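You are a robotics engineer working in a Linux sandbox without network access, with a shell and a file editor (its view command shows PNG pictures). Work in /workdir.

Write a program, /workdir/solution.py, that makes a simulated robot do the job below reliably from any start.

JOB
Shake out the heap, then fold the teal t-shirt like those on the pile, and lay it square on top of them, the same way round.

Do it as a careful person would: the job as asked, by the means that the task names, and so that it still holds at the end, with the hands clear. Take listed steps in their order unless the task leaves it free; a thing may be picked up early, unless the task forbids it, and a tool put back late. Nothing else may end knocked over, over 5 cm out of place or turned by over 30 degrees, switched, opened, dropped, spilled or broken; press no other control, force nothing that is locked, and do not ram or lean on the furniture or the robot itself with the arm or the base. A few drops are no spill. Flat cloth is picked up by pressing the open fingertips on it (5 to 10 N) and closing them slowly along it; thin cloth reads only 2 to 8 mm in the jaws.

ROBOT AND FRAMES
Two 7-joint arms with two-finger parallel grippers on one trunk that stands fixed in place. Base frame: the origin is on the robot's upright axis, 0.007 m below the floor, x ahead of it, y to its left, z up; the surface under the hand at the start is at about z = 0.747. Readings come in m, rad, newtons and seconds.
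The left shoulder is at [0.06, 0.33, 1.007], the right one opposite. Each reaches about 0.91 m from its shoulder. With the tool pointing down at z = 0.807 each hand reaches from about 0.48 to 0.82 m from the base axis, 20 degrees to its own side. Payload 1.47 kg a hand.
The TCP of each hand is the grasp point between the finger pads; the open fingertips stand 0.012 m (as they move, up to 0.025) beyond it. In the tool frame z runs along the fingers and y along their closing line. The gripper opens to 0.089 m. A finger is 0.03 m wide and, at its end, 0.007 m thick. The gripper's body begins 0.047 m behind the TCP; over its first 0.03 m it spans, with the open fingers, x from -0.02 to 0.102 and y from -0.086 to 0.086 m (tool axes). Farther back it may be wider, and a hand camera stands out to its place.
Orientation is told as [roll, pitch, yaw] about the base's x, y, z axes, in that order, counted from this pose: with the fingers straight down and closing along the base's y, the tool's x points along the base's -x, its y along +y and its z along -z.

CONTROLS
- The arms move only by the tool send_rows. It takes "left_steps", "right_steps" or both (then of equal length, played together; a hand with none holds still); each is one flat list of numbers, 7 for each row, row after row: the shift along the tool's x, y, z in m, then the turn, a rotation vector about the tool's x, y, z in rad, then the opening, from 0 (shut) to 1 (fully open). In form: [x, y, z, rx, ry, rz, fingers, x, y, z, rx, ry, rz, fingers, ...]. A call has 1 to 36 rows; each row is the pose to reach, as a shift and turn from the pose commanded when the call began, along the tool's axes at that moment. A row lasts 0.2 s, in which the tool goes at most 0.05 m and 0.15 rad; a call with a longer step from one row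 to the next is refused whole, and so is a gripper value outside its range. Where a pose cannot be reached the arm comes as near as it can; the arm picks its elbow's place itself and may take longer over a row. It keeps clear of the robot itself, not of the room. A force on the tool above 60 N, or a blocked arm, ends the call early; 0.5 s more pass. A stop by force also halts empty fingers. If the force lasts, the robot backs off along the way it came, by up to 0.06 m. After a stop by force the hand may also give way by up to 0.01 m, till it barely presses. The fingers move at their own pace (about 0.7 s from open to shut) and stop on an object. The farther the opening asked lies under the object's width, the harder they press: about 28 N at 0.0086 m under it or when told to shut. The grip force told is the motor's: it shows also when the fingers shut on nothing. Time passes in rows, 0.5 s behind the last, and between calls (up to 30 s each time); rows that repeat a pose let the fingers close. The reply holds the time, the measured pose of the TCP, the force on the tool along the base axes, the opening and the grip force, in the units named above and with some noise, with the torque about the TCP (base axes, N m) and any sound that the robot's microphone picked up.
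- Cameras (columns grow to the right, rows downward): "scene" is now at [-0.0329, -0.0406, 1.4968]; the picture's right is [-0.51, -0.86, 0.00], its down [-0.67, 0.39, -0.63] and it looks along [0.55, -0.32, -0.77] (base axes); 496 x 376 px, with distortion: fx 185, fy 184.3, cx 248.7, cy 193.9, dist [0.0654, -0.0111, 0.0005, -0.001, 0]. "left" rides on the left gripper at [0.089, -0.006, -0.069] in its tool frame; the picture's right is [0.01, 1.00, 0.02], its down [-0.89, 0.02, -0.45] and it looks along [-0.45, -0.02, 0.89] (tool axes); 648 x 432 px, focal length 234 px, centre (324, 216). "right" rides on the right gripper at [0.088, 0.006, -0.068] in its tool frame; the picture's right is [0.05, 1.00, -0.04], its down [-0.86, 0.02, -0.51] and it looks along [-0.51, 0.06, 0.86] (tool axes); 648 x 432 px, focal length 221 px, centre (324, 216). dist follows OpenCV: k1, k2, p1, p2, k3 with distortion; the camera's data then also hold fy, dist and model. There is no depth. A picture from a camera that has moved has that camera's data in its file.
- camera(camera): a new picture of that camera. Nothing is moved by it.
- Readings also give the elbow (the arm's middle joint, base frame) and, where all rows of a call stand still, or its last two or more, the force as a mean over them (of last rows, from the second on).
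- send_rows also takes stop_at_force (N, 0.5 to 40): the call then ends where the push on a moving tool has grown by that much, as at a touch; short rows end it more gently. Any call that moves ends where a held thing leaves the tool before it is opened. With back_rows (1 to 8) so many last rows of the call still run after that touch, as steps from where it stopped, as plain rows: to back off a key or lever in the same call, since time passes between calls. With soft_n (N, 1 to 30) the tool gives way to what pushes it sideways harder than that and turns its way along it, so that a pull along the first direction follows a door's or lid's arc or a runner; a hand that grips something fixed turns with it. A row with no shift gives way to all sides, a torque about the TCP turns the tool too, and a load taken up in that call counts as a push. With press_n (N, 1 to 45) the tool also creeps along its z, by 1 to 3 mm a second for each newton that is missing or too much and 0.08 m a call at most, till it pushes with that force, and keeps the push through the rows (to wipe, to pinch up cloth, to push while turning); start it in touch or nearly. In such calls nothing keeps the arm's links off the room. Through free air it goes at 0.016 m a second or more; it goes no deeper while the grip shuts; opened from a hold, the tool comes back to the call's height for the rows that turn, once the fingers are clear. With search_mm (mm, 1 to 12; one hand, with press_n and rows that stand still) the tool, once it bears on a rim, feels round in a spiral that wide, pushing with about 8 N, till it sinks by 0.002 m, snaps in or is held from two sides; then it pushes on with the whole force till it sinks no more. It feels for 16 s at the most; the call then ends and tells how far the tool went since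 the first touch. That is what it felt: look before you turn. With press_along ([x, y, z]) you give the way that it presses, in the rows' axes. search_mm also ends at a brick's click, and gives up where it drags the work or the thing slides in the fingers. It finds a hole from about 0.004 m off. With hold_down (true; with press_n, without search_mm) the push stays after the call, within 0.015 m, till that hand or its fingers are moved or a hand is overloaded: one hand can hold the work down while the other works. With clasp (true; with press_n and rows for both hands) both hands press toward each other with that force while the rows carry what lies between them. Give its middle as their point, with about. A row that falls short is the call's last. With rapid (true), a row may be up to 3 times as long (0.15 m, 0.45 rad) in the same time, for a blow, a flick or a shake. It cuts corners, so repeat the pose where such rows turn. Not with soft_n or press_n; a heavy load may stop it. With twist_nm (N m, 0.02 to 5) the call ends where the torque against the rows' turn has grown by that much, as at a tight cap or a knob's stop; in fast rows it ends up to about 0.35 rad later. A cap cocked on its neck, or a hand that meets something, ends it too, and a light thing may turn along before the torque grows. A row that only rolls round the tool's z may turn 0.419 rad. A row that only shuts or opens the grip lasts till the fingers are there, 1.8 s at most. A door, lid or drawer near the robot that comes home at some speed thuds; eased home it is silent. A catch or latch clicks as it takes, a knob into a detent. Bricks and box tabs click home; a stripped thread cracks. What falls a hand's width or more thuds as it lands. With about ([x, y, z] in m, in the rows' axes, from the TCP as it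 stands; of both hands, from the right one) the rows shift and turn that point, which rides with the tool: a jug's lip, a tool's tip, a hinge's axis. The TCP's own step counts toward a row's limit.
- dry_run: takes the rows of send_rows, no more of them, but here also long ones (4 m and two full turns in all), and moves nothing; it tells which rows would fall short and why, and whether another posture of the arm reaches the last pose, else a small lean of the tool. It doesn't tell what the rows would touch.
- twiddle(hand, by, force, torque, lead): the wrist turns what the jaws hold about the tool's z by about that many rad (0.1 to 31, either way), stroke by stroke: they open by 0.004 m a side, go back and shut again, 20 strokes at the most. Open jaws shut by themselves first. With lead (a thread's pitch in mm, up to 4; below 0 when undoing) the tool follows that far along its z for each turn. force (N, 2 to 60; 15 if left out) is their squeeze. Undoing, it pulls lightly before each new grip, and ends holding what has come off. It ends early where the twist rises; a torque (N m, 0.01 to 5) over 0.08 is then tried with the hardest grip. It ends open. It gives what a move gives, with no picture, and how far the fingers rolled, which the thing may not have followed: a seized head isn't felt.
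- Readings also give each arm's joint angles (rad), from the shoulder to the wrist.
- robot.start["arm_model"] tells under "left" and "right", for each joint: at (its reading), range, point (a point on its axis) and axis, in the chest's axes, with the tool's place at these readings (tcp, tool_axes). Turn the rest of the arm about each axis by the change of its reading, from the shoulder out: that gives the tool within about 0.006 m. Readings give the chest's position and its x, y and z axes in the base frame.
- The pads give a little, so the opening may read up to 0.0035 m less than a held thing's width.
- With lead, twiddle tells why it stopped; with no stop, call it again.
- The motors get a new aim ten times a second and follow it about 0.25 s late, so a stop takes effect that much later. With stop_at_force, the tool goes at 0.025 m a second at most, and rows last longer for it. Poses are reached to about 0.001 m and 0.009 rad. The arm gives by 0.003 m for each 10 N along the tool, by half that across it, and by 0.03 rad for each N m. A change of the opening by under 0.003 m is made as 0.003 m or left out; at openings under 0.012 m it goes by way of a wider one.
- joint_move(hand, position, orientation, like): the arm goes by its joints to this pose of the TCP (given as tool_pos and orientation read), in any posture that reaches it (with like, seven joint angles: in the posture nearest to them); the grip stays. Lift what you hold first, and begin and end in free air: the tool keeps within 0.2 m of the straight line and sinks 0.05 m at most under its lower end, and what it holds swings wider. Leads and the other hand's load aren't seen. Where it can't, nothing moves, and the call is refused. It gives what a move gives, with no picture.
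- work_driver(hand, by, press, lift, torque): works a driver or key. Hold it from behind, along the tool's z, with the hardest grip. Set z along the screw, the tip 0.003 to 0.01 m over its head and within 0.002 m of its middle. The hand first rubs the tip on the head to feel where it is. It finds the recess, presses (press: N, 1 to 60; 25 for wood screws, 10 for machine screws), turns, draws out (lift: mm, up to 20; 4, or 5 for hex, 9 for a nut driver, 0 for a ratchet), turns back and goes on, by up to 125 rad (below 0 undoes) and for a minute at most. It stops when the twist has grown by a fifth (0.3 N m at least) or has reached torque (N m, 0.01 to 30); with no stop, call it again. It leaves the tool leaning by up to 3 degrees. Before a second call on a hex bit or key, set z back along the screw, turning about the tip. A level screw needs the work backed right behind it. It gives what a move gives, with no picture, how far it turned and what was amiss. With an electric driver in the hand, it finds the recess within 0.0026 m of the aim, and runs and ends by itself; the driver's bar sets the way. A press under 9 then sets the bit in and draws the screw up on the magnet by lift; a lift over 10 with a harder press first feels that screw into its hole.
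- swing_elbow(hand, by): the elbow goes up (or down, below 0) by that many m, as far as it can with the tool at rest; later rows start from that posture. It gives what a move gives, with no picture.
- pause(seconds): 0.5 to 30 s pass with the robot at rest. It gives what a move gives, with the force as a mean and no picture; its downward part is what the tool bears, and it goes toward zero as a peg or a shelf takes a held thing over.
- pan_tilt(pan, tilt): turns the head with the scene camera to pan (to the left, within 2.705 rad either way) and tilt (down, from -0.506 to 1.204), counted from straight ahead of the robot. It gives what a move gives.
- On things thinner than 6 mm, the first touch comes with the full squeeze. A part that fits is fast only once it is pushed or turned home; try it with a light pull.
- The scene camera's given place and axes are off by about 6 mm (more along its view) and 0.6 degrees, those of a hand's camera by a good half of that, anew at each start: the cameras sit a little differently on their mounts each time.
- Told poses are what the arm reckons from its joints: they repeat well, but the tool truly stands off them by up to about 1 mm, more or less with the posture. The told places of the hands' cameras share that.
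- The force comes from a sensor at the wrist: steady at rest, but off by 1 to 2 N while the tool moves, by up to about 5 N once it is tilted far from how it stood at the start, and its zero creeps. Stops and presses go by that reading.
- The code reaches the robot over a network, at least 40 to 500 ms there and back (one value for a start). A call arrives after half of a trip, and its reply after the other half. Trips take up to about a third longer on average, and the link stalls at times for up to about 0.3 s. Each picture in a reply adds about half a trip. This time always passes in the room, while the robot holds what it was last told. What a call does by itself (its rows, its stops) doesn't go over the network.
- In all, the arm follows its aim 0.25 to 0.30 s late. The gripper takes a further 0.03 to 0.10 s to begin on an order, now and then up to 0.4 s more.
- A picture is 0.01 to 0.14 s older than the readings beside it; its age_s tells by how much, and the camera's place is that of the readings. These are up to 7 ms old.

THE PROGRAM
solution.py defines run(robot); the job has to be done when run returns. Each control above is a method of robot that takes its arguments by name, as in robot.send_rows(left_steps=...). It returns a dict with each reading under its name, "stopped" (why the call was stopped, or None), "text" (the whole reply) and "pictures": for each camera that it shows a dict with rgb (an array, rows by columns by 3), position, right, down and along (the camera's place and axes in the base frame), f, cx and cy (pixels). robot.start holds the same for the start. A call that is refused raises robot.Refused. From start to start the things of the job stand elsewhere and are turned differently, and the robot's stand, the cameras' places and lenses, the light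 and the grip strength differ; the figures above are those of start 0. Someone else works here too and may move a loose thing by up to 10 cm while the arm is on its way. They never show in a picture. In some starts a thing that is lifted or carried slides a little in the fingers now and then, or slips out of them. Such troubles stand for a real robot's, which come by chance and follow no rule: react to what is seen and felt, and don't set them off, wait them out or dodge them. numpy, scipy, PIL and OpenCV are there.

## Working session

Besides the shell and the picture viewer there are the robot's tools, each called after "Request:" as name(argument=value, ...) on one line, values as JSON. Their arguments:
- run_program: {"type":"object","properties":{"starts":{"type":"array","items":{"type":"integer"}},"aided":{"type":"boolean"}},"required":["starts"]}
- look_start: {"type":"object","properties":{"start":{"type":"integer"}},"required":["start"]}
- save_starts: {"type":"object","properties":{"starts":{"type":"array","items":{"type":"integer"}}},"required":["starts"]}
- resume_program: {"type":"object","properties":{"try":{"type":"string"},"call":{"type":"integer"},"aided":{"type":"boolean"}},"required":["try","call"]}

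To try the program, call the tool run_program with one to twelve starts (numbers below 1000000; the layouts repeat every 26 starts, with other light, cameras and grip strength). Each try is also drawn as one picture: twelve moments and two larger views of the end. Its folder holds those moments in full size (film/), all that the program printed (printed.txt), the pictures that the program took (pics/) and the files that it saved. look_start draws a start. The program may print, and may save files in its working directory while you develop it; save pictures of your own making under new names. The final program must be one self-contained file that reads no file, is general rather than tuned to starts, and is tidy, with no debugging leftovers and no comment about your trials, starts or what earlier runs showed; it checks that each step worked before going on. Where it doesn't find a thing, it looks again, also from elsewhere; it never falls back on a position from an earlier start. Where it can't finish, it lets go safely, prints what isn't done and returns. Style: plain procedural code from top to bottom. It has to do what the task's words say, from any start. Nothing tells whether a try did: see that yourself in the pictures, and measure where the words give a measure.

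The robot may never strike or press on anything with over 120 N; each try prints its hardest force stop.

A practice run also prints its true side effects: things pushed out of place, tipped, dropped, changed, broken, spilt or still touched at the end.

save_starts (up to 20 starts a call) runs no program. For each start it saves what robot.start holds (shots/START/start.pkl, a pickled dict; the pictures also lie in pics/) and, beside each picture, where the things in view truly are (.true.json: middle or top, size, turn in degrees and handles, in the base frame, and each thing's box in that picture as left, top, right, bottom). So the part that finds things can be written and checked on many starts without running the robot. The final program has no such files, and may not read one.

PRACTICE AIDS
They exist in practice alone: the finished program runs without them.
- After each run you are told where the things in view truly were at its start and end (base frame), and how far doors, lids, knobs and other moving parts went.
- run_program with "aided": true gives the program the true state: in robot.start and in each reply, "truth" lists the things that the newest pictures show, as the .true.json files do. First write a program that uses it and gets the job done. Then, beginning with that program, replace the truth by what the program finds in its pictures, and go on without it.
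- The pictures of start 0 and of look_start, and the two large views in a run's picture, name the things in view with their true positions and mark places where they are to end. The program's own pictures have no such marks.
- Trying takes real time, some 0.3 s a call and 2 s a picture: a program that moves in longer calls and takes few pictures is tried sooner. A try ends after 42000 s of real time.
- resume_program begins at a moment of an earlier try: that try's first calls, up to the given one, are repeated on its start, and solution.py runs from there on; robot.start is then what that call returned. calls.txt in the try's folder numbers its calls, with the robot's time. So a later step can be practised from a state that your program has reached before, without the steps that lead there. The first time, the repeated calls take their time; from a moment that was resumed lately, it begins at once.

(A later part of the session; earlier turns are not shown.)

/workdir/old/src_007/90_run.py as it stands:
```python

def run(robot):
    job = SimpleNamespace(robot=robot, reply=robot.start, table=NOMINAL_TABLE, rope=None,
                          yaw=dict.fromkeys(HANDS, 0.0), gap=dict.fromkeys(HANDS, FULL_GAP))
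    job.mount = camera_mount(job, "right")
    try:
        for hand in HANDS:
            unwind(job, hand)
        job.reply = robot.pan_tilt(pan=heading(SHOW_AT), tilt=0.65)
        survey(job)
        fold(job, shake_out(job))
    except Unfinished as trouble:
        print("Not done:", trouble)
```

```bash
cd /workdir; cat src/20_vision.py src/25_fit.py
```

```text
# ---------------------------------------------------------------- seeing
# Pictures are redrawn onto a map of the table, whose columns run along x and whose rows run along y.

CELL = 0.002
MAP_ORIGIN = np.array([0.10, -1.15])
MAP_SHAPE = (800, 500)


def to_cells(points):
    return (np.asarray(points) - MAP_ORIGIN) / CELL


def from_cells(cells):
    return np.asarray(cells) * CELL + MAP_ORIGIN


def map_points():
    return from_cells(np.dstack(np.meshgrid(np.arange(MAP_SHAPE[1]), np.arange(MAP_SHAPE[0]))))


def points_of(mask):
    return from_cells(np.argwhere(mask)[:, ::-1])


def sample(field, points):
    cells = np.rint(to_cells(points)).astype(int)
    return field[np.clip(cells[..., 1], 0, MAP_SHAPE[0] - 1), np.clip(cells[..., 0], 0, MAP_SHAPE[1] - 1)]


def depth_in(mask):
    return cv2.distanceTransform(np.pad(mask, 1).astype(np.uint8), cv2.DIST_L2, 5)[1:-1, 1:-1] * CELL


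def distance_to(mask):
    return np.minimum(cv2.distanceTransform((~mask).astype(np.uint8), cv2.DIST_L2, 5), 1e4) * CELL


def grown(mask, radius):
    return distance_to(mask) <= radius


def opened(mask, radius):
    return grown(depth_in(mask) > radius, radius) & mask


def area(mask):
    return mask.sum() * CELL ** 2


def pieces(mask, least=0.0):
    """The connected parts of a mask, largest first."""
    count, labels, stats, _ = cv2.connectedComponentsWithStats(mask.astype(np.uint8))
    order = sorted(range(1, count), key=lambda k: -stats[k, cv2.CC_STAT_AREA])
    return [labels == k for k in order if stats[k, cv2.CC_STAT_AREA] * CELL ** 2 > least]


def outline(mask):
    contours = cv2.findContours(mask.astype(np.uint8), cv2.RETR_EXTERNAL, cv2.CHAIN_APPROX_NONE)[0]
    return from_cells(max(contours, key=len)[:, 0])


def filled(polygon):
    corners = np.rint(to_cells(polygon)).astype(np.int32)
    return cv2.fillPoly(np.zeros(MAP_SHAPE, np.uint8), [corners], 1) > 0


def hull(mask):
    return filled(cv2.convexHull(points_of(mask).astype(np.float32))[:, 0])


def pixels(picture, points):
    offset = np.asarray(points) - picture["position"]
    depth = np.maximum(offset @ picture["along"], 1e-3)
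    x, y = offset @ picture["right"] / depth, offset @ picture["down"] / depth
    k1, k2 = picture.get("dist", (0, 0))[:2]
    square = np.minimum(x * x + y * y, 3)
    bulge = 1 + k1 * square + k2 * square ** 2
    return np.stack([picture["cx"] + picture["f"] * x * bulge,
                     picture["cy"] + picture.get("fy", picture["f"]) * y * bulge], -1).astype(np.float32)


def unhidden(picture, pose):
    """The pixels of a hand's picture that its own gripper does not cover."""
    clear = np.ones(picture["rgb"].shape[:2], np.uint8)
    clear[int(picture["cy"] + 0.62 * picture["f"]):] = 0
    half = pose[6] / 2
    for side in (-1, 1):
        finger = np.array([(x, side * y, z) for x in (-0.02, 0.02) for y, z in (
            (half - 0.005, 0.02), (half + 0.013, 0.02), (half - 0.005, -0.05), (half + 0.04, -0.05))])
        shape = cv2.convexHull(pixels(picture, pose[:3] + finger @ axes(pose).T))
        cv2.fillConvexPoly(clear, shape.astype(np.int32), 0)
    return clear


def redraw(picture, points):
    """The picture's colours at a grid of points in the room, and which of them it shows."""
    spots = pixels(picture, points)
    clear = picture.get("clear", np.ones(picture["rgb"].shape[:2], np.uint8))
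    colours = cv2.remap(np.ascontiguousarray(picture["rgb"]), spots, None, cv2.INTER_LINEAR,
                        borderMode=cv2.BORDER_REPLICATE)
    return colours.astype(np.float32), cv2.remap(clear, spots, None, cv2.INTER_NEAREST) > 0


def from_above(picture, height):
    return redraw(picture, np.dstack([map_points(), np.full(MAP_SHAPE, height)]))


def teal(colours, level=0.03):
    red, green, blue = np.moveaxis(cv2.GaussianBlur(colours, (0, 0), 0.8), -1, 0)
    total = red + green + blue + 10
    return ((green - red) / total > level) & (blue > red) & (blue - red < 1.8 * (green - red))


def teal_things(colours, seen):
    return [ndimage.binary_fill_holes(piece) for piece in pieces(opened(teal(colours) & seen, 0.006), 0.008)]


def blueness(colours, mask):
    red, green, blue = np.median(colours[mask], axis=0)
    return (blue - red) / max(green - red, 1)


def print_in(colours, cloth):
    """The light part of the chest print, where the cloth shows it."""
    plain = np.median(colours[cloth], axis=0)
    light = (depth_in(cloth) > 0.006) & (colours[..., 0] > 1.15 * plain[1]) & (colours[..., 1] > 1.15 * plain[1])
    return opened(light, 0.003)


def with_print(colours, cloth, allowed):
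    """The cloth together with its print, which is not teal but is bluer than the table."""
    near = grown(hull(cloth), 0.02) & allowed & ~grown(cloth, 0.003)
    if near.any():
        smooth = cv2.GaussianBlur(colours, (0, 0), 0.8) + 3
        blue = smooth[..., 2] / smooth.sum(2)
        level = np.percentile(blue[near], 40)
        bluer = opened(near & (blue > level + max(0.45 * (np.median(blue[cloth]) - level), 0.04)), 0.003)
        cloth = pieces(cloth | grown(bluer, 0.004) & (grown(cloth, 0.003) | bluer))[0]
    return ndimage.binary_fill_holes(cloth)


def bare_table(colours, seen, cloth):
    """The stretch of table top round the cloth, up to the sharp edges of other things and of the table."""
    smooth = cv2.GaussianBlur(colours, (0, 0), 2.2) + 12
    shares = smooth / smooth.sum(2, keepdims=True)
    light = np.log(smooth.sum(2))
    tint = np.sqrt(sum((slope ** 2).sum(2) for slope in np.gradient(shares, axis=(0, 1))))
    slopes = np.dstack(np.gradient(light))
    around = grown(cloth, 0.08) & ~grown(cloth, 0.02) & seen
    plain = slopes[around & (tint < 2 * np.median(tint[around]))]
    spread, directions = np.linalg.eigh(np.cov(plain.T))
    shade = np.linalg.norm(slopes @ directions / np.maximum(5 * np.sqrt(spread), 0.02), axis=2)
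    edges = np.zeros(MAP_SHAPE, bool)
    for piece in pieces((tint > max(0.0022, 3.5 * np.median(tint[around]))) | (shade > 1), 0.0005):
        edges |= piece
    inner = pieces(depth_in(seen & ~edges & ~cloth) > 0.02, 0.01)
    return grown(max(inner, key=lambda piece: (piece & around).sum()), 0.026) if inner else seen & False


def photo(job, hand):
    picture = dict(job.robot.camera(camera=hand)["pictures"][hand])
    picture["clear"] = unhidden(picture, changed(where(job, hand), gap=job.reply[hand + "_finger_gap"]))
    log_photo(job, hand, picture)  #D
    return picture


def camera_mount(job, hand):
    """Where a hand's camera sits in the tool's frame, and the tilt that points its clear view straight down."""
    picture, pose = job.robot.start["pictures"].get(hand) or photo(job, hand), where(job, hand)
    lens = (picture["position"] - pose[:3]) @ axes(pose)
    top_row = (picture["along"] - picture["down"] * picture["cy"] / picture["f"]) @ axes(pose)
    aim = unit(top_row) + unit(np.array([0, 0, 0.012]) - lens)
    return lens, np.arctan2(-aim[0], aim[2])


def view_pose(job, centre, height):
    """The pose of the right hand that brings its camera over `centre`, as nearly as the arm reaches."""
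    lens, tilt = job.mount
    pose = np.array([*centre, job.table + height, 0, tilt, 0, FULL_GAP])
    pose[:3] -= axes(pose) @ lens
    pose[0] = max(pose[0], 0.27)
    while spare_reach("right", fingertips(pose), pose[4:6]) < 0.02:
        pose[:3] += 0.01 * unit(SHOULDER["right"] - pose[:3])
    return pose


def lifted_clear(job, hand):
    here = where(job, hand)
    return changed(here, (0, 0, max(0.0, job.table + 0.14 - here[2])))


def look(job, centre, height):
    glide(job, {"right": [lifted_clear(job, "right"), view_pose(job, centre, height)]})
    return photo(job, "right")


def shirt_in(job, picture, above=0.005):
    """The loose shirt as a picture shows it on the table, or None."""
    colours, seen = from_above(picture, job.table + above)
    pile = grown(job.pile.mask, 0.008)
    lens = picture["position"]
    scale = (lens[2] - job.table - above) / (lens[2] - job.table - PILE_HEIGHT)
    pile = hull(pile | filled(lens[:2] + (outline(pile) - lens[:2]) * scale))
    found = pieces(opened(teal(colours) & seen & ~pile & (job.room > -0.05), 0.003), 0.001)
    if not found:
        return None
    mask = with_print(colours, found[0], seen & ~pile & (job.room > 0))
    return SimpleNamespace(mask=mask, colours=colours, print=print_in(colours, mask),
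                           centre=points_of(mask).mean(0), whole=not (grown(mask, 0.006) & ~seen).any())


def pile_has_moved(job, picture):
    colours, seen = from_above(picture, job.table + PILE_HEIGHT)
    plain = job.pile.mask & seen & (size(map_points() - job.pile.print_at) > 0.075)
    return area(opened(plain & ~teal(colours), 0.012)) > 0.002


def find_shirt(job, height=0.5, above=0.005):
    """Look where the shirt was last, and from elsewhere if that does not show all of it."""
    places = [job.shirt_at, job.middle, job.middle + (0, -0.25), job.middle + (-0.15, 0.1)]
    shirt = None
    for _ in range(4):
        picture = look(job, places.pop(0), height)
        if pile_has_moved(job, picture):
            find_pile(job, job.pile.centre)
        shirt = shirt_in(job, picture, above) or shirt
        if shirt and shirt.whole:
            break
        places, height = ([shirt.centre] if shirt else []) + places, 0.58
    if not shirt:
        raise Unfinished("the t-shirt is not to be seen on the table")
    job.shirt_at = shirt.centre
    return shirt


def squared_up(mask, angle):
    """Middle, heading, length and width of a four-sided piece whose long sides run roughly toward `angle`."""
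    edge, centre = outline(mask), points_of(mask).mean(0)
    for _ in range(2):
        local = turned(edge - centre, -angle)
        sides = local[np.abs(local[:, 0]) < np.ptp(local[:, 0]) / 2 - 0.04]
        if min((sides[:, 1] > 0).sum(), (sides[:, 1] < 0).sum()) > 20:
            angle += np.mean([np.arctan(np.polyfit(*sides[sides[:, 1] * side > 0].T, 1)[0]) for side in (-1, 1)])
    along, across = turned(edge, -angle).T
    low, high = np.transpose([np.percentile(along, (3, 99)), np.percentile(across, (6, 94))])
    return SimpleNamespace(mask=mask, centre=turned((low + high) / 2, angle), angle=wrap(angle),
                           length=high[0] - low[0], width=high[1] - low[1])


def folded_shape(mask, printed):
    """The rectangle of a folded shirt that lies print up, heading toward its collar."""
    centre, _, degrees = cv2.minAreaRect(outline(mask).astype(np.float32))
    print_at = points_of(printed).mean(0)
    box = squared_up(mask, max(np.radians(degrees + 90 * np.arange(4)), key=lambda a: ray(a) @ (centre - print_at)))
    box.print_at = print_at
    return box


# ---------------------------------------------------------------- the table and what is on it

def pile_likeness(colours, mask):
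    box = cv2.minAreaRect(outline(mask).astype(np.float32))[1]
    return area(mask) / (box[0] * box[1]) + min(area(print_in(colours, mask)) / area(mask), 0.08) * 5


def behind_front_edge(views, things):
    """The far side of that straight line, before the things on the table, across which the colour changes most."""
    best = (-np.inf,)
    for angle in np.radians(np.arange(-20, 20.1, 0.5)):
        offsets = np.linspace(0.1, (outline(hull(things)) @ ray(angle)).min(), 150)
        grid = offsets[:, None, None] * ray(angle) + np.linspace(-0.75, 0.1, 60)[:, None] * left_of(ray(angle))
        before, behind = grid - 0.006 * ray(angle), grid + 0.006 * ray(angle)
        steps = np.hstack([size(sample(colours, before) - sample(colours, behind)) for colours, _ in views])
        shown = np.hstack([sample(seen, before) & sample(seen & ~things, behind) for _, seen in views])
        steps = (np.minimum(steps, 50) * shown).sum(1) / (shown.sum(1) + 10)
        best = max(best, (steps.max(), angle, offsets[np.argmax(steps)]))
    return map_points() @ ray(best[1]) > best[2]


def deepest_in_reach(mask):
    depth = depth_in(mask) * (size(from_shoulder("right", map_points())) < 0.62)
    return from_cells(np.unravel_index(np.argmax(depth), MAP_SHAPE)[::-1])


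def survey(job):
    """Map the free table, the pile and the heap from several views."""
    bare, views, finds = np.zeros(MAP_SHAPE, bool), [], []
    for centre in ((0.48, -0.25), (0.58, -0.50), (0.62, -0.15), (0.45, -0.45)):
        colours, seen = from_above(look(job, centre, 0.6), job.table)
        views.append((colours, seen))
        things = [thing for thing in teal_things(colours, seen) if blueness(colours, thing) < 1.48]
        if things:
            bare |= bare_table(colours, seen, np.any(things, axis=0))
        if len(things) >= 2:
            things.sort(key=lambda thing: -pile_likeness(colours, thing))
            heap = min(things[1:], key=lambda thing: abs(blueness(colours, thing) - blueness(colours, things[0])))
            finds.append((things[0], heap))
        if len(finds) == 2:
            break
    if not finds or not bare.any():
        raise Unfinished("the heap and the pile are not both to be seen")
    pile, heap = (np.any(masks, axis=0) for masks in zip(*finds))
    job.top = hull(bare | pile | heap) & behind_front_edge(views, grown(pile | heap, 0.01))
    things = opened(job.top & ~bare & ~grown(pile | heap, 0.03), 0.012)
    job.free = job.top & ~np.any([np.zeros(MAP_SHAPE, bool), *pieces(things, 0.008)], axis=0)
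    job.shirt_at = points_of(heap).mean(0)
    job.middle = deepest_in_reach(job.free & ~pile)
    touch_table(job, deepest_in_reach(bare & job.top & ~heap))
    find_pile(job, points_of(finds[0][0]).mean(0))


def touch_table(job, spot):
    high, above, below = (pose_at(job, "right", spot, height, 0.0, 0.04) for height in (0.15, 0.035, -0.04))
    glide(job, {"right": [high, above]})
    if glide(job, {"right": [below]}, stop_at_force=4):
        raise Unfinished("the table is not felt where it was seen")
    play(job, {"right": [where(job, "right")] * 3}, press_n=5)
    job.table = fingertips(where(job, "right"))[2] + 0.001


def pile_in(job, picture, near):
    """The folded shirt that a picture shows whole, with its print, nearest to a point; or None."""
    colours, seen = from_above(picture, job.table + PILE_HEIGHT)
    things = [thing for thing in teal_things(colours, seen)
              if area(print_in(colours, thing)) > 0.001 and not (grown(thing, 0.006) & ~seen).any()]
    if not things:
        return None
    mask = min(things, key=lambda thing: size(points_of(thing).mean(0) - near))
    pile = folded_shape(mask, print_in(colours, mask))
    log_map(job, "pile", colours, [mask, job.free], [pile.centre, pile.centre + 0.1 * ray(pile.angle)])  #D
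    log(job, "PILE", pile.centre, pile.angle, pile.length, pile.width, "print", pile.print_at)  #D
    return pile if pile.length * pile.width < 0.055 else None


def find_pile(job, near):
    """Measure the pile from straight above, and note how much room is left round it."""
    for height in (0.36, 0.46, 0.58):
        pile = pile_in(job, look(job, near, height), near)
        if pile:
            job.pile = pile
            free = job.free & ~pile.mask
            job.room = depth_in(free) - distance_to(free)
            job.gangway = distance_to(job.top & ~free) - depth_in(job.top & ~free)
            return
    raise Unfinished("the pile is not to be seen")


# ---------------------------------------------------------------- the cut of a t-shirt
# In the shirt's own frame x runs from the hem to the collar and y across; the origin is the body's middle.

HALF_CUT = np.array([(0.202, 0), (0.215, 0.052), (0.200, 0.066), (0.172, 0.140),
                     (0.115, 0.250), (0.030, 0.207), (0.043, 0.160), (-0.215, 0.157)])
CUT = np.vstack([HALF_CUT, HALF_CUT[:0:-1] * (1, -1)])
CUT_CORNERS = CUT[[4, 7, 8, 11]]
CUT_AT = from_cells(MAP_SHAPE[::-1]) / 2 + MAP_ORIGIN / 2
CUT_MASK = filled(CUT + CUT_AT)
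CUT_DISTANCE = distance_to(CUT_MASK) - depth_in(CUT_MASK)
CUT_EDGE = outline(CUT_MASK)[::10] - CUT_AT


def smooth_sample(field, points):
    return ndimage.map_coordinates(field, to_cells(points).T[::-1], order=1, mode="nearest")


def mirrored(points, crease):
    """How far points lie beyond a crease (normal's heading, offset), and their mirror images in it."""
    beyond = points @ ray(crease[0]) - crease[1]
    return beyond, points - 2 * beyond[..., None] * ray(crease[0])


def misfits(edge, outside, centre, angle, crease, read):
    """Distances between a seen outline and the cut, laid at `centre` and `angle` and folded over at `crease`."""
    centre = np.asarray(centre)[..., None, :]
    beyond, image = mirrored(edge, crease)
    layers = [read(CUT_DISTANCE, turned(points - centre, -angle) + CUT_AT) for points in (edge, image)]
    model = turned(CUT_EDGE, angle) + centre
    over, image = mirrored(model, crease)
    sticking_out = read(outside, np.where(over[..., None] > 0, image, model))
    return np.concatenate([np.maximum(beyond, np.minimum(*layers)), sticking_out], -1)


def fit_cut(shirt, creased):
    """The best match of the cut to the shirt's outline, lying open or with one crease."""
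    edge = outline(shirt.mask)
    creases = [(0.0, 9.0)]
    if creased:
        normals = np.radians(np.arange(0, 360, 3))
        offsets = edge @ ray(normals).T
        rims = np.percentile(offsets, 90, axis=0)
        straight = np.exp(-((offsets - rims) / 0.015) ** 2).sum(0)
        peaks = np.flatnonzero(straight == ndimage.maximum_filter1d(straight, 11, mode="wrap"))
        creases = [(normals[k], rims[k]) for k in peaks[np.argsort(-straight[peaks])[:4]]]
    edge, outside = edge[::max(len(edge) // 80, 1)], distance_to(shirt.mask)
    shifts = np.arange(-0.14, 0.141, 0.02) if creased else np.arange(-0.04, 0.041, 0.02)
    centres = shirt.centre + np.dstack(np.meshgrid(shifts, shifts)).reshape(-1, 2)
    guesses = []
    for crease in creases:
        kept = centres[mirrored(centres, crease)[0] < 0.03]
        for angle in np.radians(np.arange(0, 360, 10)):
            cost = np.abs(misfits(edge, outside, kept, angle, crease, sample)).mean(1)
            guesses.append((cost.min(), *kept[np.argmin(cost)], angle, *(crease if creased else ())))
    fits = [optimize.least_squares(
        lambda p: misfits(edge, outside, p[:2], p[2], p[3:] if creased else creases[0], smooth_sample),
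        guess[1:], loss="soft_l1", f_scale=0.005, diff_step=1e-3, max_nfev=25) for guess in sorted(guesses)[:8]]
    best = min(fits, key=lambda fit: fit.cost)
    return SimpleNamespace(centre=best.x[:2], angle=wrap(best.x[2]), crease=best.x[3:] if creased else creases[0],
                           error=np.abs(best.fun).mean())


def placed(fit, points):
    """Where points of the cut lie on the table."""
    points = turned(points, fit.angle) + fit.centre
    over, image = mirrored(points, fit.crease)
    return np.where(over[..., None] > 0, image, points)
```

```bash
cd /workdir; cat src/30_unfold.py
```

```text
# ---------------------------------------------------------------- taking and letting go

def holds(job, *hands):
    return all(job.gap[hand] == 0 and job.reply[hand + "_finger_gap"] > 0.0009 for hand in hands)


def easy_yaw(hand, point, yaw):
    """Of the two yaws with the same closing line, the one in the middle of the wrist's range."""
    outward = heading(from_shoulder(hand, point))
    return outward + wrap(yaw - outward, np.pi)


def pinch_yaw(job, hand, point, yaw):
    """The yaw nearest to the wanted one at which the hand gets both fingertips down to a point."""
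    yaws = yaw + np.linspace(0, wrap(heading(from_shoulder(hand, point)) - yaw, np.pi), 12)
    return yaws[np.argmax(np.minimum(spare_on_table(job, hand, point, yaws, (-0.25, 0, 0.3, 0.6)), 0.018))]


def come_down(job, poses):
    return glide(job, {hand: [lifted_clear(job, hand), *(within_reach(hand, changed(pose, (0, 0, rise)))
                                                         for rise in (0.1, 0.02, 0))] for hand, pose in poses.items()})


def pinch(job, poses, shift=(0, 0)):
    """Press the open fingertips on the cloth and close them along it; tells whether all hands hold it."""
    parts = (0, 0, 0, *np.linspace(0, 1, 7), 1)
    if come_down(job, poses):
        play(job, {hand: [changed(pose, part * np.array([*shift, 0]), (1 - part) * pose[6]) for part in parts]
                   for hand, pose in poses.items()}, press_n=7)
    return holds(job, *poses)


def let_go(job, hands, sweep, gap=0.03):
    """Open the fingers and draw them up out of the cloth, moving by `sweep` meanwhile."""
    stroke = ((0, 0), (0, 0), (0.4, 0.002), (0.8, 0.008), (1, 0.03), (1, 0.07))
    play(job, {hand: [within_reach(hand, changed(where(job, hand), (*(part * sweep), rise), gap))
                      for part, rise in stroke] for hand in hands})


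def set_down(job):
    """Whatever went wrong: lower what is still held onto the free table, and clear both hands."""
    holding = [hand for hand in HANDS if holds(job, hand)][-1:]
    for hand in HANDS:
        if hand not in holding:
            play(job, {hand: [changed(where(job, hand), gap=max(job.gap[hand], 0.04))] * 3})
            park(job, hand)
    for hand in holding:
        lay_rope(job, hand)
        park(job, hand)


# ---------------------------------------------------------------- both hands together
# A pair is the left and the right hand's point; its line runs from the first to the second.

def pair_at(middle, line, span):
    return np.stack([middle + side * span / 2 * ray(line) for side in (-1, 1)], -2)


def line_of(pair):
    return wrap(heading(pair[..., 1, :] - pair[..., 0, :]) + 1.4) - 1.4


def span_of(pair):
    return size(pair[..., 1, :] - pair[..., 0, :])


def hands_at(job):
    return np.array([fingertips(where(job, hand))[:2] for hand in HANDS])


def leans_for(pair):
    """Hands that work close together lean apart."""
    return np.clip((0.27 - span_of(pair)) / 0.1, 0, 1.2)[..., None] * (0.25, -0.09)


def both_at(job, pair, height, gap=0.0, roll=0.0, twists=(0, 0)):
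    return {hand: pose_at(job, hand, point, height, line_of(pair) + twist, gap, lean, roll)
            for hand, point, twist, lean in zip(HANDS, pair, twists, leans_for(pair))}


def carry(job, stations, twists=(0, 0), mover=glide, **options):
    poses = [both_at(job, *station, twists=twists) for station in stations]
    return mover(job, {hand: [both[hand] for both in poses] for hand in HANDS}, **options)


def arms_cost(pair):
    """A cost for wrists that come near the other arm, their own shoulder or the end of their turning range."""
    line = line_of(pair)
    wrists = pair - HAND_LENGTH * leans_for(pair)[..., None] * ray(line)[..., None, :]
    cost = 0
    for index, (hand, side) in enumerate(zip(HANDS, (-1, 1))):
        arm, other = from_shoulder(hand, wrists[..., index, :]), from_shoulder(hand, wrists[..., 1 - index, :])
        ahead, aside = np.moveaxis(turned(other, -heading(arm)), -1, 0)
        cost += excess(0.16 - side * aside - 0.5 * np.maximum(ahead - size(arm), 0), 0.04)
        cost += excess(0.29 - size(arm), 0.04) + excess(np.abs(line - heading(arm)) - 2.7, 0.2)
    return cost + excess(0.14 - span_of(pair), 0.02)


def awkwardness(job, pair):
    """How hard it is to put both hands on the table at once; 1 is about the limit."""
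    cost = arms_cost(pair) + excess(0.045 - sample(job.room, pair), 0.025).sum(-1)
    for index, hand in enumerate(HANDS):
        cost += excess(size(from_shoulder(hand, pair[..., index, :])) - 0.68, 0.15) ** 2
    return cost


# ---------------------------------------------------------------- shaking out

ROPE = 0.47
SHOW_AT, SHOW_HEIGHT = np.array([0.50, -0.22]), 0.54
HANG_ORIGIN = np.array([0.60, 0.0])
FLING_GAIN = 0.12
HOLDS = {"hem": (-0.215, 0.157), "sleeve": (0.115, 0.250), "cuff": (0.070, 0.227), "shoulder": (0.178, 0.125)}
# What the left and the right hand take, whether on the same side of the shirt, and how much work that leaves.
PAIRS = [("hem", "cuff", True, 0.0), ("cuff", "hem", True, 0.2), ("hem", "hem", False, 0.4),
         ("shoulder", "shoulder", False, 0.6), ("sleeve", "sleeve", False, 1.4),
         ("hem", "sleeve", False, 1.6), ("sleeve", "hem", False, 1.6)]


def shake(job, *hands):
    poses = {hand: where(job, hand) for hand in hands}
    play(job, {hand: [changed(pose, (0, 0, -drop)) for drop in (0.08, 0.08, 0, 0, 0.08, 0.08, 0)]
               for hand, pose in poses.items()}, rapid=True)


def tip_of(shirt, score):
    """The best point of the outline, and the direction in which the cloth runs out to it."""
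    edge = outline(shirt.mask)
    tip = edge[np.argmax(score(edge))]
    cloth = points_of(shirt.mask)
    return tip, unit(tip - cloth[size(cloth - tip) < 0.04].mean(0))


def plan_rope(job):
    """The start and heading of a free line on the table that begins within the left hand's reach."""
    def cost(plans):
        line = plans[:, None, :2] + np.linspace(0, ROPE + 0.04, 9)[:, None] * ray(plans[:, 2:])
        room = sample(job.room, line)
        lack = np.maximum([0.09, 0.11, 0.13, 0.14, 0.14, 0.14, 0.13, 0.1, 0.08] - room, 0).sum(1)
        left, right = size(from_shoulder("left", line[:, 0])), size(from_shoulder("right", line[:, -1]))
        return (lack - 0.05 * room.mean(1) + 0.3 * np.maximum(left - 0.66, 0) + 3 * np.maximum(left - 0.76, 0)
                + np.maximum(right - 0.70, 0))

    plan = cheapest(cost, (0.25, -0.6, -2.1), (0.8, 0.3, -0.95))[1]
    return plan[:2], plan[2]


def lay_rope(job, hand, turn=0.0):
    """Lift what one hand holds, shake it out, and trail it onto the table with its lowest end first."""
    start, angle = plan_rope(job)
    length = ROPE if hand == "right" else 0.04
    poses = [pose_at(job, hand, start + along * length * ray(angle), height, angle + turn)
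             for along, height in ((-0.08, 0.60), (0.02, 0.48), (0.5, 0.245), (1, 0.015))]
    glide(job, {hand: [lifted_clear(job, hand), poses[0]]})
    if holds(job, hand):
        shake(job, hand)
    laid = holds(job, hand) and glide(job, {hand: poses[1:]})
    let_go(job, [hand], 0.02 * ray(angle))
    job.shirt_at = start + ray(angle) * length / 2
    return ray(angle) if laid else None


def open_pairs(fit):
    """The pairs of holds that lie bare in a fitted shape."""
    def bare(name, point):
        over, image = mirrored(turned(point, fit.angle) + fit.centre, fit.crease)
        covered = sample(CUT_DISTANCE, turned(image - fit.centre, -fit.angle) + CUT_AT) < 0.015
        return not covered or abs(over) < 0.035 and name != "shoulder"

    found = []
    for *names, same_side, rank in PAIRS:
        for side in (1, -1):
            in_cut = np.array([HOLDS[name] for name in names]) * [(1, side), (1, side if same_side else -side)]
            if all(map(bare, names, in_cut)):
                found.append(SimpleNamespace(names=names, rank=rank, in_cut=in_cut, pair=placed(fit, in_cut)))
    return found


def choose_hold(job, shirt, fit):
    """The best two places to take a recognised shape by, or None."""
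    options = []
    for hold in open_pairs(fit):
        points, doubt = [], job.random.uniform(0, 0.4)
        for guess, name in zip(hold.pair, hold.names):
            pointed = name in ("hem", "sleeve")
            tip, out = tip_of(shirt, lambda edge: 0.9 * pointed * edge @ unit(guess - shirt.centre) - size(edge - guess))
            points.append(tip - (0.022 if pointed else 0.014) * out)
            doubt += excess(size(tip - guess) - 0.02, 0.05)
        hold.pair = np.array(points)
        if awkwardness(job, hold.pair) < 1.2:
            options.append((hold.rank + doubt + 0.5 * awkwardness(job, hold.pair), hold))
    return min(options, key=lambda option: option[0])[1] if options else None


def hanging_view(job):
    """The shirt between the hands, drawn onto the upright plane through them, their middle at HANG_ORIGIN."""
    picture = job.robot.camera(camera="scene")["pictures"]["scene"]
    log_photo(job, "scene", picture)  #D
    middle = np.mean([fingertips(where(job, hand)) for hand in HANDS], axis=0)
    flat = map_points() - HANG_ORIGIN
    points = middle + flat @ [[*ray(line_of(hands_at(job))), 0], [0, 0, 1]]
    colours, seen = redraw(picture, points)
    sight = points - picture["position"]
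    drop = job.table + PILE_HEIGHT - picture["position"][2]
    behind = picture["position"] + sight * drop / np.minimum(sight[..., 2:], -1e-3)
    seen &= ~sample(grown(job.pile.mask, 0.02), behind[..., :2]) & (flat[..., 1] < 0.06)
    found = pieces(opened(teal(colours, 0.09) & seen, 0.006), 0.015)
    if not found:
        return None
    mask = found[0]
    for piece in pieces(print_in(colours, ndimage.binary_fill_holes(~opened(~mask, 0.04)))):
        if found[0][grown(piece, 0.02) & ~grown(piece, 0.01)].mean() > 0.5:
            mask = mask | grown(piece, 0.012)
    mask = ndimage.binary_fill_holes(mask)
    return SimpleNamespace(mask=mask, colours=colours, print=print_in(colours, mask), centre=points_of(mask).mean(0))


def plan_lay(job, shape, span, way, gain, next_step):
    """The cost of laying the hanging shirt down, and the middle and line of the hands at the end of that.

    `shape` is given along the hands' line from its middle, and by depth under it. Way 1 puts the shirt
    beyond the hands, way -1 on the robot's side of them. A fling lands it `gain` farther than the hands go.
    """
    depth, inner = shape[:, 1].max(), shape.mean(0) + 0.45 * (shape[::2] - shape.mean(0))

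    def cost(plans):
        def at(points):
            return plans[:, None, :2] + turned(points * (1, way), plans[:, 2:])

        end, start = (at(np.array([(-span / 2, out), (span / 2, out)])) for out in (0, depth - gain))
        total = excess(0.035 - sample(job.room, at(shape)), 0.012).mean(1)
        total += excess(0.025 - sample(job.gangway, at(np.vstack([shape, inner]))), 0.0035).mean(1)
        total += excess(0.035 - sample(job.room, end), 0.02).sum(1) + arms_cost(end) + arms_cost(start)
        for index, hand in enumerate(HANDS):
            for pair, limit in ((end, 0.84), (start, 0.85)):
                stretch = size(from_shoulder(hand, pair[:, index]))
                total += 500 * np.maximum(stretch - limit, 0) + 3 * np.maximum(stretch - 0.72, 0)
        return total + next_step(at) + 0.1 * (plans[:, 2] + np.pi / 2) ** 2 + 0.8 * (gain > 0)

    least, plan = cheapest(cost, (0.2, -0.7, -2.5), (0.85, 0.2, -0.5))
    return least, plan[:2], plan[2], way, gain


def lay_out(job, shape, twists, ways, next_step):
    """Trail the shirt from both hands onto the table, with a fling where the arms are too short for that."""
    span, depth = span_of(hands_at(job)) - 0.012, shape[:, 1].max()
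    plans = [plan_lay(job, shape, span, way, gain, next_step)
             for way, gain in ((1, -0.02), (1, FLING_GAIN), (-1, -0.02)) if way in ways]
    _, end, line, way, gain = min(plans, key=lambda plan: plan[0])
    log(job, "LAY", _, end, line, "way", way, "gain", gain, "depth", depth, "span", span, np.array([p[0] for p in plans]))  #D
    out = way * left_of(ray(line))
    job.shirt_at = end + out * depth / 2

    def stations(*steps):
        return [(pair_at(end + out * ahead, line, span), height) for ahead, height in steps]

    far, high = depth - gain, depth + 0.07
    if gain > 0:
        back = max(far - 0.3, -0.03)
        laid = carry(job, stations((back, high)), twists) and carry(job, stations(
            (0.7 * back + 0.3 * far, high), (0.3 * back + 0.7 * far, high), (far, high - 0.02),
            (far - 0.01, high - 0.14), (0.8 * far, max(high - 0.26, 0.08)), (0.6 * far, max(high - 0.37, 0.06)),
            (0.42 * far, max(high - 0.48, 0.045)), (0.26 * far, 0.025), (0.12 * far, 0.015), (0.03 * far, 0.012),
            (0, 0.01)), twists, play, rapid=True)
    else:
        laid = carry(job, stations((far, high), (far, depth + 0.02), (depth - 0.09, depth - 0.04),
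                                   (depth / 2 - 0.05, depth / 2), (0, 0.01)), twists)
    if laid:
        let_go(job, HANDS, -0.01 * out)
        park(job, "left")
    return laid


def spread(job, pair, in_cut=None):
    """Lift the shirt with both hands, stretch and shake it, and lay it out on the table.

    `in_cut` tells where the hands are on a shirt that will hang open; that one is laid on its face.
    """
    line = line_of(pair)
    twists = [pinch_yaw(job, hand, point, line) - line for hand, point in zip(HANDS, pair)]
    if not pinch(job, both_at(job, pair, 0.008, 0.045, twists=twists)):
        return False
    slack, taut = span_of(pair) + (-0.03, 0.12) if in_cut is None else span_of(in_cut) + (-0.09, 0.005)
    if in_cut is not None:
        slack = min(slack, span_of(pair) - 0.02) + 0.02
    carry(job, [(pair_at(pair.mean(0), line, span_of(pair) - 0.02), 0.1),
                (pair_at(SHOW_AT, -np.pi / 2, slack), SHOW_HEIGHT)], twists)
    if holds(job, *HANDS):
        carry(job, [(pair_at(SHOW_AT, -np.pi / 2, taut), SHOW_HEIGHT)], twists, stop_at_force=1.5)
    if holds(job, *HANDS):
        shake(job, *HANDS)
    hanging = holds(job, *HANDS) and hanging_view(job)
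    if not hanging:
        return False
    log(job, "HANG span", span_of(hands_at(job)), "open", area(hanging.mask) / area(CUT_MASK), "print", area(hanging.print), "depth", -outline(hanging.mask)[:, 1].min())  #D
    log_map(job, "hang", hanging.colours, [hanging.mask, hanging.print], [HANG_ORIGIN])  #D
    if in_cut is None:
        fit = fit_cut(hanging, True)
        holds_to_come = open_pairs(fit) if fit.error < 0.012 else []

        def next_hold(at):
            return np.min([hold.rank + np.minimum(awkwardness(job, at((hold.pair - HANG_ORIGIN) * (1, -1))), 3)
                           for hold in holds_to_come] or [0], axis=0)

        return lay_out(job, (outline(hanging.mask)[::16] - HANG_ORIGIN) * (1, -1), twists, (1, -1), next_hold)
    shape, corners = (turned(points - in_cut.mean(0), -line_of(in_cut)) for points in (CUT_EDGE[::2], CUT_CORNERS))
    for points in (shape, corners):
        points[:, 1] = np.abs(points[:, 1]) - 0.015

    def side_folds(at):
        stretch = size(from_shoulder("right", at(corners)))
        return (excess(stretch - 0.72, 0.08) + excess(0.28 - stretch, 0.06)).sum(1)

    return lay_out(job, shape, twists, [1 if area(hanging.print) > 0.0004 else -1], side_folds)


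def lies_open(shirt, fit, leeway):
    """Whether the shirt lies on its face, whole from collar to hem, with its sides and sleeves spread out."""
    missing = sample(distance_to(shirt.mask), placed(fit, CUT_EDGE))
    seen = turned(outline(shirt.mask) - fit.centre, -fit.angle)
    surplus = sample(CUT_DISTANCE, seen + CUT_AT)
    across, on_body = np.abs(CUT_EDGE[:, 1]), CUT_EDGE[:, 0] < 0.02
    flaws = (missing[across < 0.09].max() / 0.016, missing[on_body].max() / 0.035, missing.max() / 0.09,
             surplus[np.abs(seen[:, 1]) < 0.09].max() / 0.02, (1 - area(shirt.mask) / area(CUT_MASK)) / 0.12)
    log(job, "OPEN?", np.array(flaws), "error", fit.error, "print", area(shirt.print))  #D
    return max(flaws) < leeway and area(shirt.print) < 0.0004


def shake_out(job):
    """Work from the heap to a shirt that lies open on its face; returns the view of it and the fitted cut."""
    rope, taken = None, None
    while job.rounds > 0:
        job.rounds -= 1
        shirt = find_shirt(job)
        fit = fit_cut(shirt, False)
        log_map(job, "flat", shirt.colours, [shirt.mask], [], [placed(fit, CUT_EDGE)])  #D
        if lies_open(shirt, fit, leeway_of(job)):
            return shirt, fit
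        if area(shirt.mask) < 0.82 * area(CUT_MASK):
            fit = fit_cut(shirt, True)
            log(job, "CREASED", fit.error)  #D
            hold = fit.error < 0.0063 and choose_hold(job, shirt, fit)
        else:
            hold = choose_hold(job, shirt, fit)
        ends = [] if rope is None else [tip_of(shirt, lambda edge: side * edge @ rope) for side in (-1, 1)]
        pair = np.array([tip - 0.018 * out for tip, out in ends])
        core = distance_to(opened(shirt.mask, min(0.05, 0.8 * depth_in(shirt.mask).max())))

        def prominence(edge):
            cost = 2 * np.maximum(0.05 - sample(job.room, edge), 0)
            cost += np.maximum(np.abs(size(from_shoulder("right", edge)) - 0.53) - 0.26, 0)
            for (end, _), keep_off in zip(ends, (0.06, 0.11)):
                cost += np.maximum(keep_off - np.abs((edge - end) @ rope), 0)
            return sample(core, edge) - cost

        if hold:
            log(job, "PAIR", hold.names, hold.pair.ravel())  #D
            log_map(job, "pair_" + "_".join(hold.names), shirt.colours, [shirt.mask], hold.pair, [placed(fit, CUT_EDGE)])  #D
            done, rope = spread(job, hold.pair, hold.in_cut if hold.rank < 1 else None), None
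        elif ends and span_of(pair) > 0.425 and awkwardness(job, pair) < 1.2:
            log(job, "ENDS", span_of(pair))  #D
            done, rope = spread(job, pair), None
        else:
            tip, out = tip_of(shirt, lambda edge: prominence(edge) + edge @ job.random.normal(0, 0.03, 2))
            if ends and taken != "end" and (taken == "flank" or prominence(tip) < 0.035):
                (tip, out), taken = ends[0], "end"
            else:
                taken = "flank" if ends else None
            log(job, "SINGLE", taken, tip, prominence(tip), span_of(pair) if ends else "")  #D
            log_map(job, "single", shirt.colours, [shirt.mask], [tip])  #D
            yaw = pinch_yaw(job, "right", tip, easy_yaw("right", tip, heading(out)))
            done = pinch(job, {"right": pose_at(job, "right", tip - 0.018 * out, 0.008, yaw, 0.045)})
            rope = lay_rope(job, "right", np.pi * (ray(yaw) @ out < 0)) if done else None
        if not done:
            set_down(job)
    raise Unfinished("the t-shirt is not folded: it would not come to lie neatly")


def leeway_of(job):
    """The factor on all tolerances, which widen a little as the rounds run out."""
    return np.interp(job.rounds, (0, ROUNDS - 8), (1.6, 1))
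```

```bash
cd /workdir; cat src/40_fold.py src/90_run.py; cat dev/variant.py
```

```text
# ---------------------------------------------------------------- folding

def turn_over(job, tip, out, crease, zone):
    """Carry the edge at `tip` over a crease to its mirror image, and draw it on till `zone` is free of cloth."""
    bite, gap = 0.028, 0.04
    held = tip - bite * out
    beyond, target = mirrored(held, crease)
    turn = 2 * wrap(crease[0] - heading(out))
    yaw = pinch_yaw(job, "right", tip, easy_yaw("right", held, heading(left_of(out)) + turn / 2) - turn / 2)
    route = []
    for phase in np.linspace(0, np.pi, 9)[1:]:
        part = (1 - np.cos(phase)) / 2
        height = 0.004 + 0.012 * part + beyond * (0.4 * np.sin(phase) + 0.9 * min(part, 1 - part))
        route.append(pose_at(job, "right", held + part * (target - held), height, yaw + part * turn, lean=0.2 * part))
    done = (pinch(job, {"right": pose_at(job, "right", held + out * gap / 2, 0.008, yaw, gap)}, -out * gap / 2)
            and glide(job, {"right": route}) and holds(job, "right"))
    view = done and shirt_in(job, photo(job, "right"), 0.008)
    if view:
        left_over = sample(view.mask, zone).mean() * size(zone[0, -1] - zone[0, 0])
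        pull = min(2 * left_over, job.pile.width - 0.01 - bite - beyond)
        log(job, "PULL", left_over, pull, "beyond", beyond)  #D
        log_map(job, "pull", view.colours, [view.mask], [target], [zone[:, 0]])  #D
        if pull > 0.005:
            glide(job, {"right": [pose_at(job, "right", target - pull * ray(crease[0]), 0.016, yaw + turn)]}, 0.02)
    let_go(job, ["right"], -0.03 * ray(crease[0]) * done)


def fold_sides(job, shirt, fit):
    """Fold each side onto the back, first by its sleeve and then by its hem; returns the view of the strip."""
    along, half = ray(fit.angle), job.pile.width / 2 - 0.003
    for side in (1, -1):
        across = side * left_of(along)
        crease = (heading(across), fit.centre @ across + half)
        for station, stretch in ((0.075, (0.05, 0.16)), (-0.19, (-0.19, -0.12))):
            zone = placed(fit, [[(x, side * y) for y in np.linspace(half, half + 0.06, 60)]
                                for x in np.linspace(*stretch, 10)])
            for _ in range(2):
                tip, out = tip_of(shirt, lambda edge: edge @ across - np.abs((edge - fit.centre) @ along - station))
                log(job, "SIDE", side, station, mirrored(tip, crease)[0])  #D
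                if mirrored(tip, crease)[0] < 0.032:
                    break
                out = ray(crease[0] + (station > 0) * np.clip(wrap(heading(out) - crease[0]), -0.45, 0.45))
                turn_over(job, tip, out, crease, zone)
                shirt = find_shirt(job, 0.45)
    return shirt


def box_of(shirt, angle):
    """The rectangle of a folded shirt whose collar lies roughly toward `angle`, and the cloth in its frame."""
    edge = outline(shirt.mask)
    angle += wrap(np.radians(cv2.minAreaRect(edge.astype(np.float32))[2]) - angle, np.pi / 2)
    box = squared_up(shirt.mask, angle)
    box.cloth = turned(points_of(shirt.mask) - box.centre, -box.angle)
    return box


def end_grips(box, end, inset, bite):
    """Two points inside the corners at the collar's end (1) or the other one (-1), in the box's frame."""
    along, across = box.cloth.T
    near_end = np.abs(end * along - box.length / 2 + 0.04) < 0.015
    lanes = np.percentile(across[near_end], (98, 2)) + (-inset, inset)
    return np.array([(end * (np.max(end * along[np.abs(across - lane) < 0.004]) - bite), lane) for lane in lanes])


def stance_cost(job, pair):
    """How hard it is to pinch two neighbouring corners; 1 is about the limit."""
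    line = line_of(pair)
    cost = awkwardness(job, pair) + excess(np.abs(line + 1.25) - 0.4, 0.45)
    for index, (hand, leans) in enumerate(zip(HANDS, ((0.3, 0.5, 0.7), (-0.1, 0)))):
        cost += excess(0.03 - spare_on_table(job, hand, pair[..., index, :], line, leans), 0.02)
    return cost


def on_table(box, points):
    return box.centre + turned(points, box.angle)


def slid(box, plans, points, part=1.0):
    """Where points of a box get to in a slide, whose plan holds the shift, the turn and the right hand's place."""
    return box.centre + part * plans[..., None, :2] + turned(points, box.angle + part * plans[..., 2:3])


def sliding_hands(box, plans, part):
    return slid(box, plans, plans[..., None, 3:] * [[-1], [1]] * (1 + min(0.08 * part, 0.02)), part)


def plan_slide(job, box, effort):
    half = np.array([box.length, box.width]) / 2
    spots = np.array([(x, y) for x in (-1, -0.5, 0, 0.5, 1) for y in (-1, 1)]) * half

    def cost(plans):
        strain = np.max([awkwardness(job, sliding_hands(box, plans, part)) for part in (0, 0.3, 0.7, 1)], axis=0)
        crowding = sum(excess(margin - sample(job.gangway, slid(box, plans, spots, part)), 0.02).sum(1)
                       + excess(margin - 0.02 - sample(job.room, slid(box, plans, spots, part)), 0.03).sum(1)
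                       for part, margin in ((0.3, 0.005), (0.7, 0.005), (1, 0.035)))
        return (3 * np.log1p(effort(lambda points: slid(box, plans, points))) + strain + excess(strain - 0.7, 0.2)
                + crowding - 2 * size(plans[:, 3:]) / half[0] + size(plans[:, :2]) + 0.2 * np.abs(plans[:, 2]))

    limits = np.array([0.25, 0.3, 1.9, *np.abs(half - (0.04, 0.035))])
    return cheapest(cost, -limits, limits)[1]


def bring_to_hand(job, box, effort):
    """Slide a folded shirt under both hands till it lies well for the next step; returns its box."""
    for _ in range(4):
        plan = plan_slide(job, box, effort)
        now, then = (effort(lambda points: slid(box, plan, points, part)) for part in (0, 1))
        log(job, "AIM", now, then, box.centre, box.angle, box.length, box.width, plan, np.array([awkwardness(job, sliding_hands(box, plan, part)) for part in (0, 0.5, 1)]))  #D
        if now < 1.2 * then + 1:
            break
        rows = int(max((size(plan[:2]) + abs(plan[2]) * size(plan[3:])) / 0.02, abs(plan[2]) / 0.09)) + 2
        poses = [both_at(job, sliding_hands(box, plan, part), 0.01, 0.05) for part in (0, 0, *np.linspace(0, 1, rows))]
        pressed = come_down(job, poses[0])
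        if pressed:
            glide(job, {hand: [both[hand] for both in poses] for hand in HANDS}, press_n=4)
        turn = pressed * (job.yaw["right"] - poses[0]["right"][3])
        glide(job, {hand: [lifted_clear(job, hand)] for hand in HANDS})
        park(job, "left")
        job.shirt_at = box.centre + pressed * plan[:2]
        box = box_of(find_shirt(job, 0.45, 0.008), box.angle + turn)
    return box


def is_neat(job, box, length):
    """Whether a folded shirt is square, of the wanted size, and has nothing sticking out."""
    sticking_out = (np.abs(box.cloth) - (box.length / 2, box.width / 2)).max()
    flaws = (abs(box.length - length) / (0.09 * length), abs(box.width - job.pile.width) / 0.02,
             sticking_out / 0.012, (1 - area(box.mask) / (box.length * box.width)) / 0.13)
    log(job, "NEAT?", np.array(flaws), box.length, box.width)  #D
    return max(flaws) < leeway_of(job)


def handedness(job):
    """1 if the pile's collars point away from the robot, so that the left hand goes to the pile's left; else -1."""
    return 1 if abs(wrap(job.pile.angle - 0.35)) < 1.6 else -1


def corner_pair(station, order):
    """Points near both sides of a folded shirt; with order 1 the left hand's is on its left, seen toward the collar."""
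    return np.array([(station, 0.07), (station, -0.07)])[::order]


def take_corners(job, box, end, order, bite):
    """Pinch both corners of an end, farther in after each miss; returns the box and the grips in it, or None."""
    for bite in bite + np.array([0, 0.008, 0.016]):
        out, gap = end * ray(box.angle), bite + T["more"]
        grips = end_grips(box, end, T["inset"], bite)[::order]
        poses = both_at(job, on_table(box, grips) + out * gap / 2, 0.008, gap, -T["roll"] * order * end)
        if pinch(job, poses, -out * gap / 2):
            return box, grips, bite
        rel_reverse(job, out)
        park(job, "left")
        box = box_of(find_shirt(job, 0.45, 0.008), box.angle)
    return None, None, None


def halve(job, strip):
    """Fold one end of the strip onto the other with both hands.

    Returns the packet's box, or None, and the end that lies on top: 1 for the collar's, -1 for the hem's.
    """
    ways = [(end, order, pull) for end in T["ends"] for order in (1, -1) for pull in T["pulls"]]

    def effort(at, end, order, pull):
        taken, pulled, landed = (at(corner_pair(end * station, order)) for station in (0.19, 0.1 + pull, pull - 0.185))
        crease = at(corner_pair(end * pull, order))
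        return (stance_cost(job, taken) + arms_cost(pulled) + awkwardness(job, landed) + 2 * pull
                + excess(0.05 - sample(job.room, crease), 0.02).sum(-1)
                + excess(0.05 - sample(job.gangway, pulled), 0.02).sum(-1) + 0.8 * (order == handedness(job)))

    strip = bring_to_hand(job, strip, lambda at: np.min([effort(at, *way) for way in ways], axis=0))
    end, order, pull = min(ways, key=lambda way: effort(lambda points: on_table(strip, points), *way))
    if not is_neat(job, strip, 2 * job.pile.length):
        return None, end
    strip, taken, bite = take_corners(job, strip, end, order, T["bite1"])
    if not strip:
        return None, end
    out = end * ray(strip.angle)
    landed = end_grips(strip, -end, T["inset"], bite + end * T["over"]).mean(0) + (taken - taken.mean(0)) * (-1, 1)
    taken, landed = on_table(strip, taken), on_table(strip, landed)
    radius = size(landed - taken).mean() / 2
    log(job, "HALVE", end, order, pull, taken.ravel(), landed.ravel())  #D
    arch = [(taken + pull * out + (landed - taken) * (1 - np.cos(phase)) / 2,
             0.01 + (T["land1"] - 0.01) * phase / np.pi + T["arch"] * radius * np.sin(phase)) for phase in np.linspace(0, np.pi, 9)]
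    if not (carry(job, arch, step=0.035) and holds(job, *HANDS)):
        return None, end
    T["release1"](job, -out)
    park(job, "left")
    job.shirt_at = strip.centre + out * (pull - strip.length / 4)
    return box_of(find_shirt(job, 0.4, 0.012), heading(-out)), end


def stack(job, packet, face):
    """Lift the packet by the corners beside its collar and trail it onto the pile, face up."""
    order = face * handedness(job)
    packet = bring_to_hand(job, packet, lambda at: stance_cost(job, at(corner_pair(0.09, order))))
    if not is_neat(job, packet, job.pile.length + 0.008):
        return False
    packet, grips, _ = take_corners(job, packet, 1, order, T["bite2"])
    if not packet:
        return False
    along, hang = ray(packet.angle), packet.length / 2 + grips[:, 0].mean()
    taken = on_table(packet, grips)

    def over_pile(back, height):
        ahead = (packet.length - job.pile.length) / 4 - back
        return on_table(job.pile, grips * (1, face) + (ahead, 0)), PILE_HEIGHT + height

    across = turning_way(taken - 0.8 * hang * along, *over_pile(hang + 0.07, hang + 0.06))
    if not (carry(job, [(taken - 0.2 * hang * along, 0.6 * hang), *across]) and holds(job, *HANDS)):
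        return False
    pile = pile_in(job, photo(job, "right"), job.pile.centre)
    if pile and size(pile.centre - job.pile.centre) > 0.01 and abs(pile.length - job.pile.length) < 0.012:
        job.pile = pile
    way = ((1.15, 1.2), (1.03, 1.03), (0.6, 0.72), (0.2, 0.35), (0, T["land2"] / hang))
    if not (carry(job, [over_pile(back * hang, rise * hang) for back, rise in way], step=0.03) and holds(job, *HANDS)):
        return False
    T["release2"](job, ray(job.pile.angle))
    park(job, "left")
    return True


def turning_way(start, end, height):
    """Stations from one pair to another that keep the hands equally far apart."""
    return [(pair_at(start.mean(0) + part * (end - start).mean(0), line, span_of(start)), height)
            for part, line in zip(np.linspace(0, 1, 6), np.linspace(line_of(start), line_of(end), 6))]


def lies_on_pile(job):
    """Whether the pile is as square as before, with the new shirt's print where the last one's was."""
    before, after = job.pile, pile_in(job, look(job, job.pile.centre, 0.4), job.pile.centre)
    return bool(after) and size(after.print_at - before.print_at) < 0.035 and max(
        after.length - before.length, after.width - before.width) < 0.04


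def run(robot):
    job = SimpleNamespace(robot=robot, reply=robot.start, table=NOMINAL_TABLE, rounds=ROUNDS,
                          random=np.random.default_rng(0),
                          yaw=dict.fromkeys(HANDS, 0.0), gap=dict.fromkeys(HANDS, FULL_GAP))
    job.mount = camera_mount(job, "right")
    try:
        for hand in HANDS:
            unwind(job, hand)
        job.reply = robot.pan_tilt(pan=float(heading(SHOW_AT)), tilt=0.65)
        survey(job)
        while True:
            shirt, fit = shake_out(job)
            packet, face = halve(job, box_of(fold_sides(job, shirt, fit), fit.angle))
            if packet and stack(job, packet, face):
                break
            set_down(job)
        if not lies_on_pile(job):
            raise Unfinished("the t-shirt does not lie square on the pile")
    except (Unfinished, robot.Refused) as trouble:
        print("Not done:", trouble)
    set_down(job)

def rel_brush(job, out): let_go(job, HANDS, 0.04 * out)
def rel_reverse(job, out, gap=0.045):
    st = [(p * gap / 2, 0, p * gap) for p in (0.3, 0.6, 1, 1)] + [(gap / 2, z, gap) for z in (0.01, 0.035, 0.07)]
    play(job, {h: [within_reach(h, changed(where(job, h), (*(s * out), z), g)) for s, z, g in st] for h in HANDS})
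T = dict(more=0.015, inset=0.016, roll=0.05, ends=(1, -1), pulls=(0, 0.08, 0.15), bite1=0.022, gap1=0.035, over=0.01, land1=0.022, arch=0.85, release1=rel_reverse, bite2=0.027, gap2=0.04, inset2=0.012, roll2=0.07, land2=0.018, release2=rel_reverse)
def rel_long(job, out, gap=0.03, far=0.065):
    st = [(0.008, 0, 0.016), (0.015, 0, gap), (0.015, 0, gap)] + [(s, 0, gap) for s in np.linspace(0.015, far, 5)[1:]] + [(far + 0.005, z, gap) for z in (0.01, 0.035, 0.07)]
    play(job, {h: [within_reach(h, changed(where(job, h), (*(s * out), z), g)) for s, z, g in st] for h in HANDS})
```

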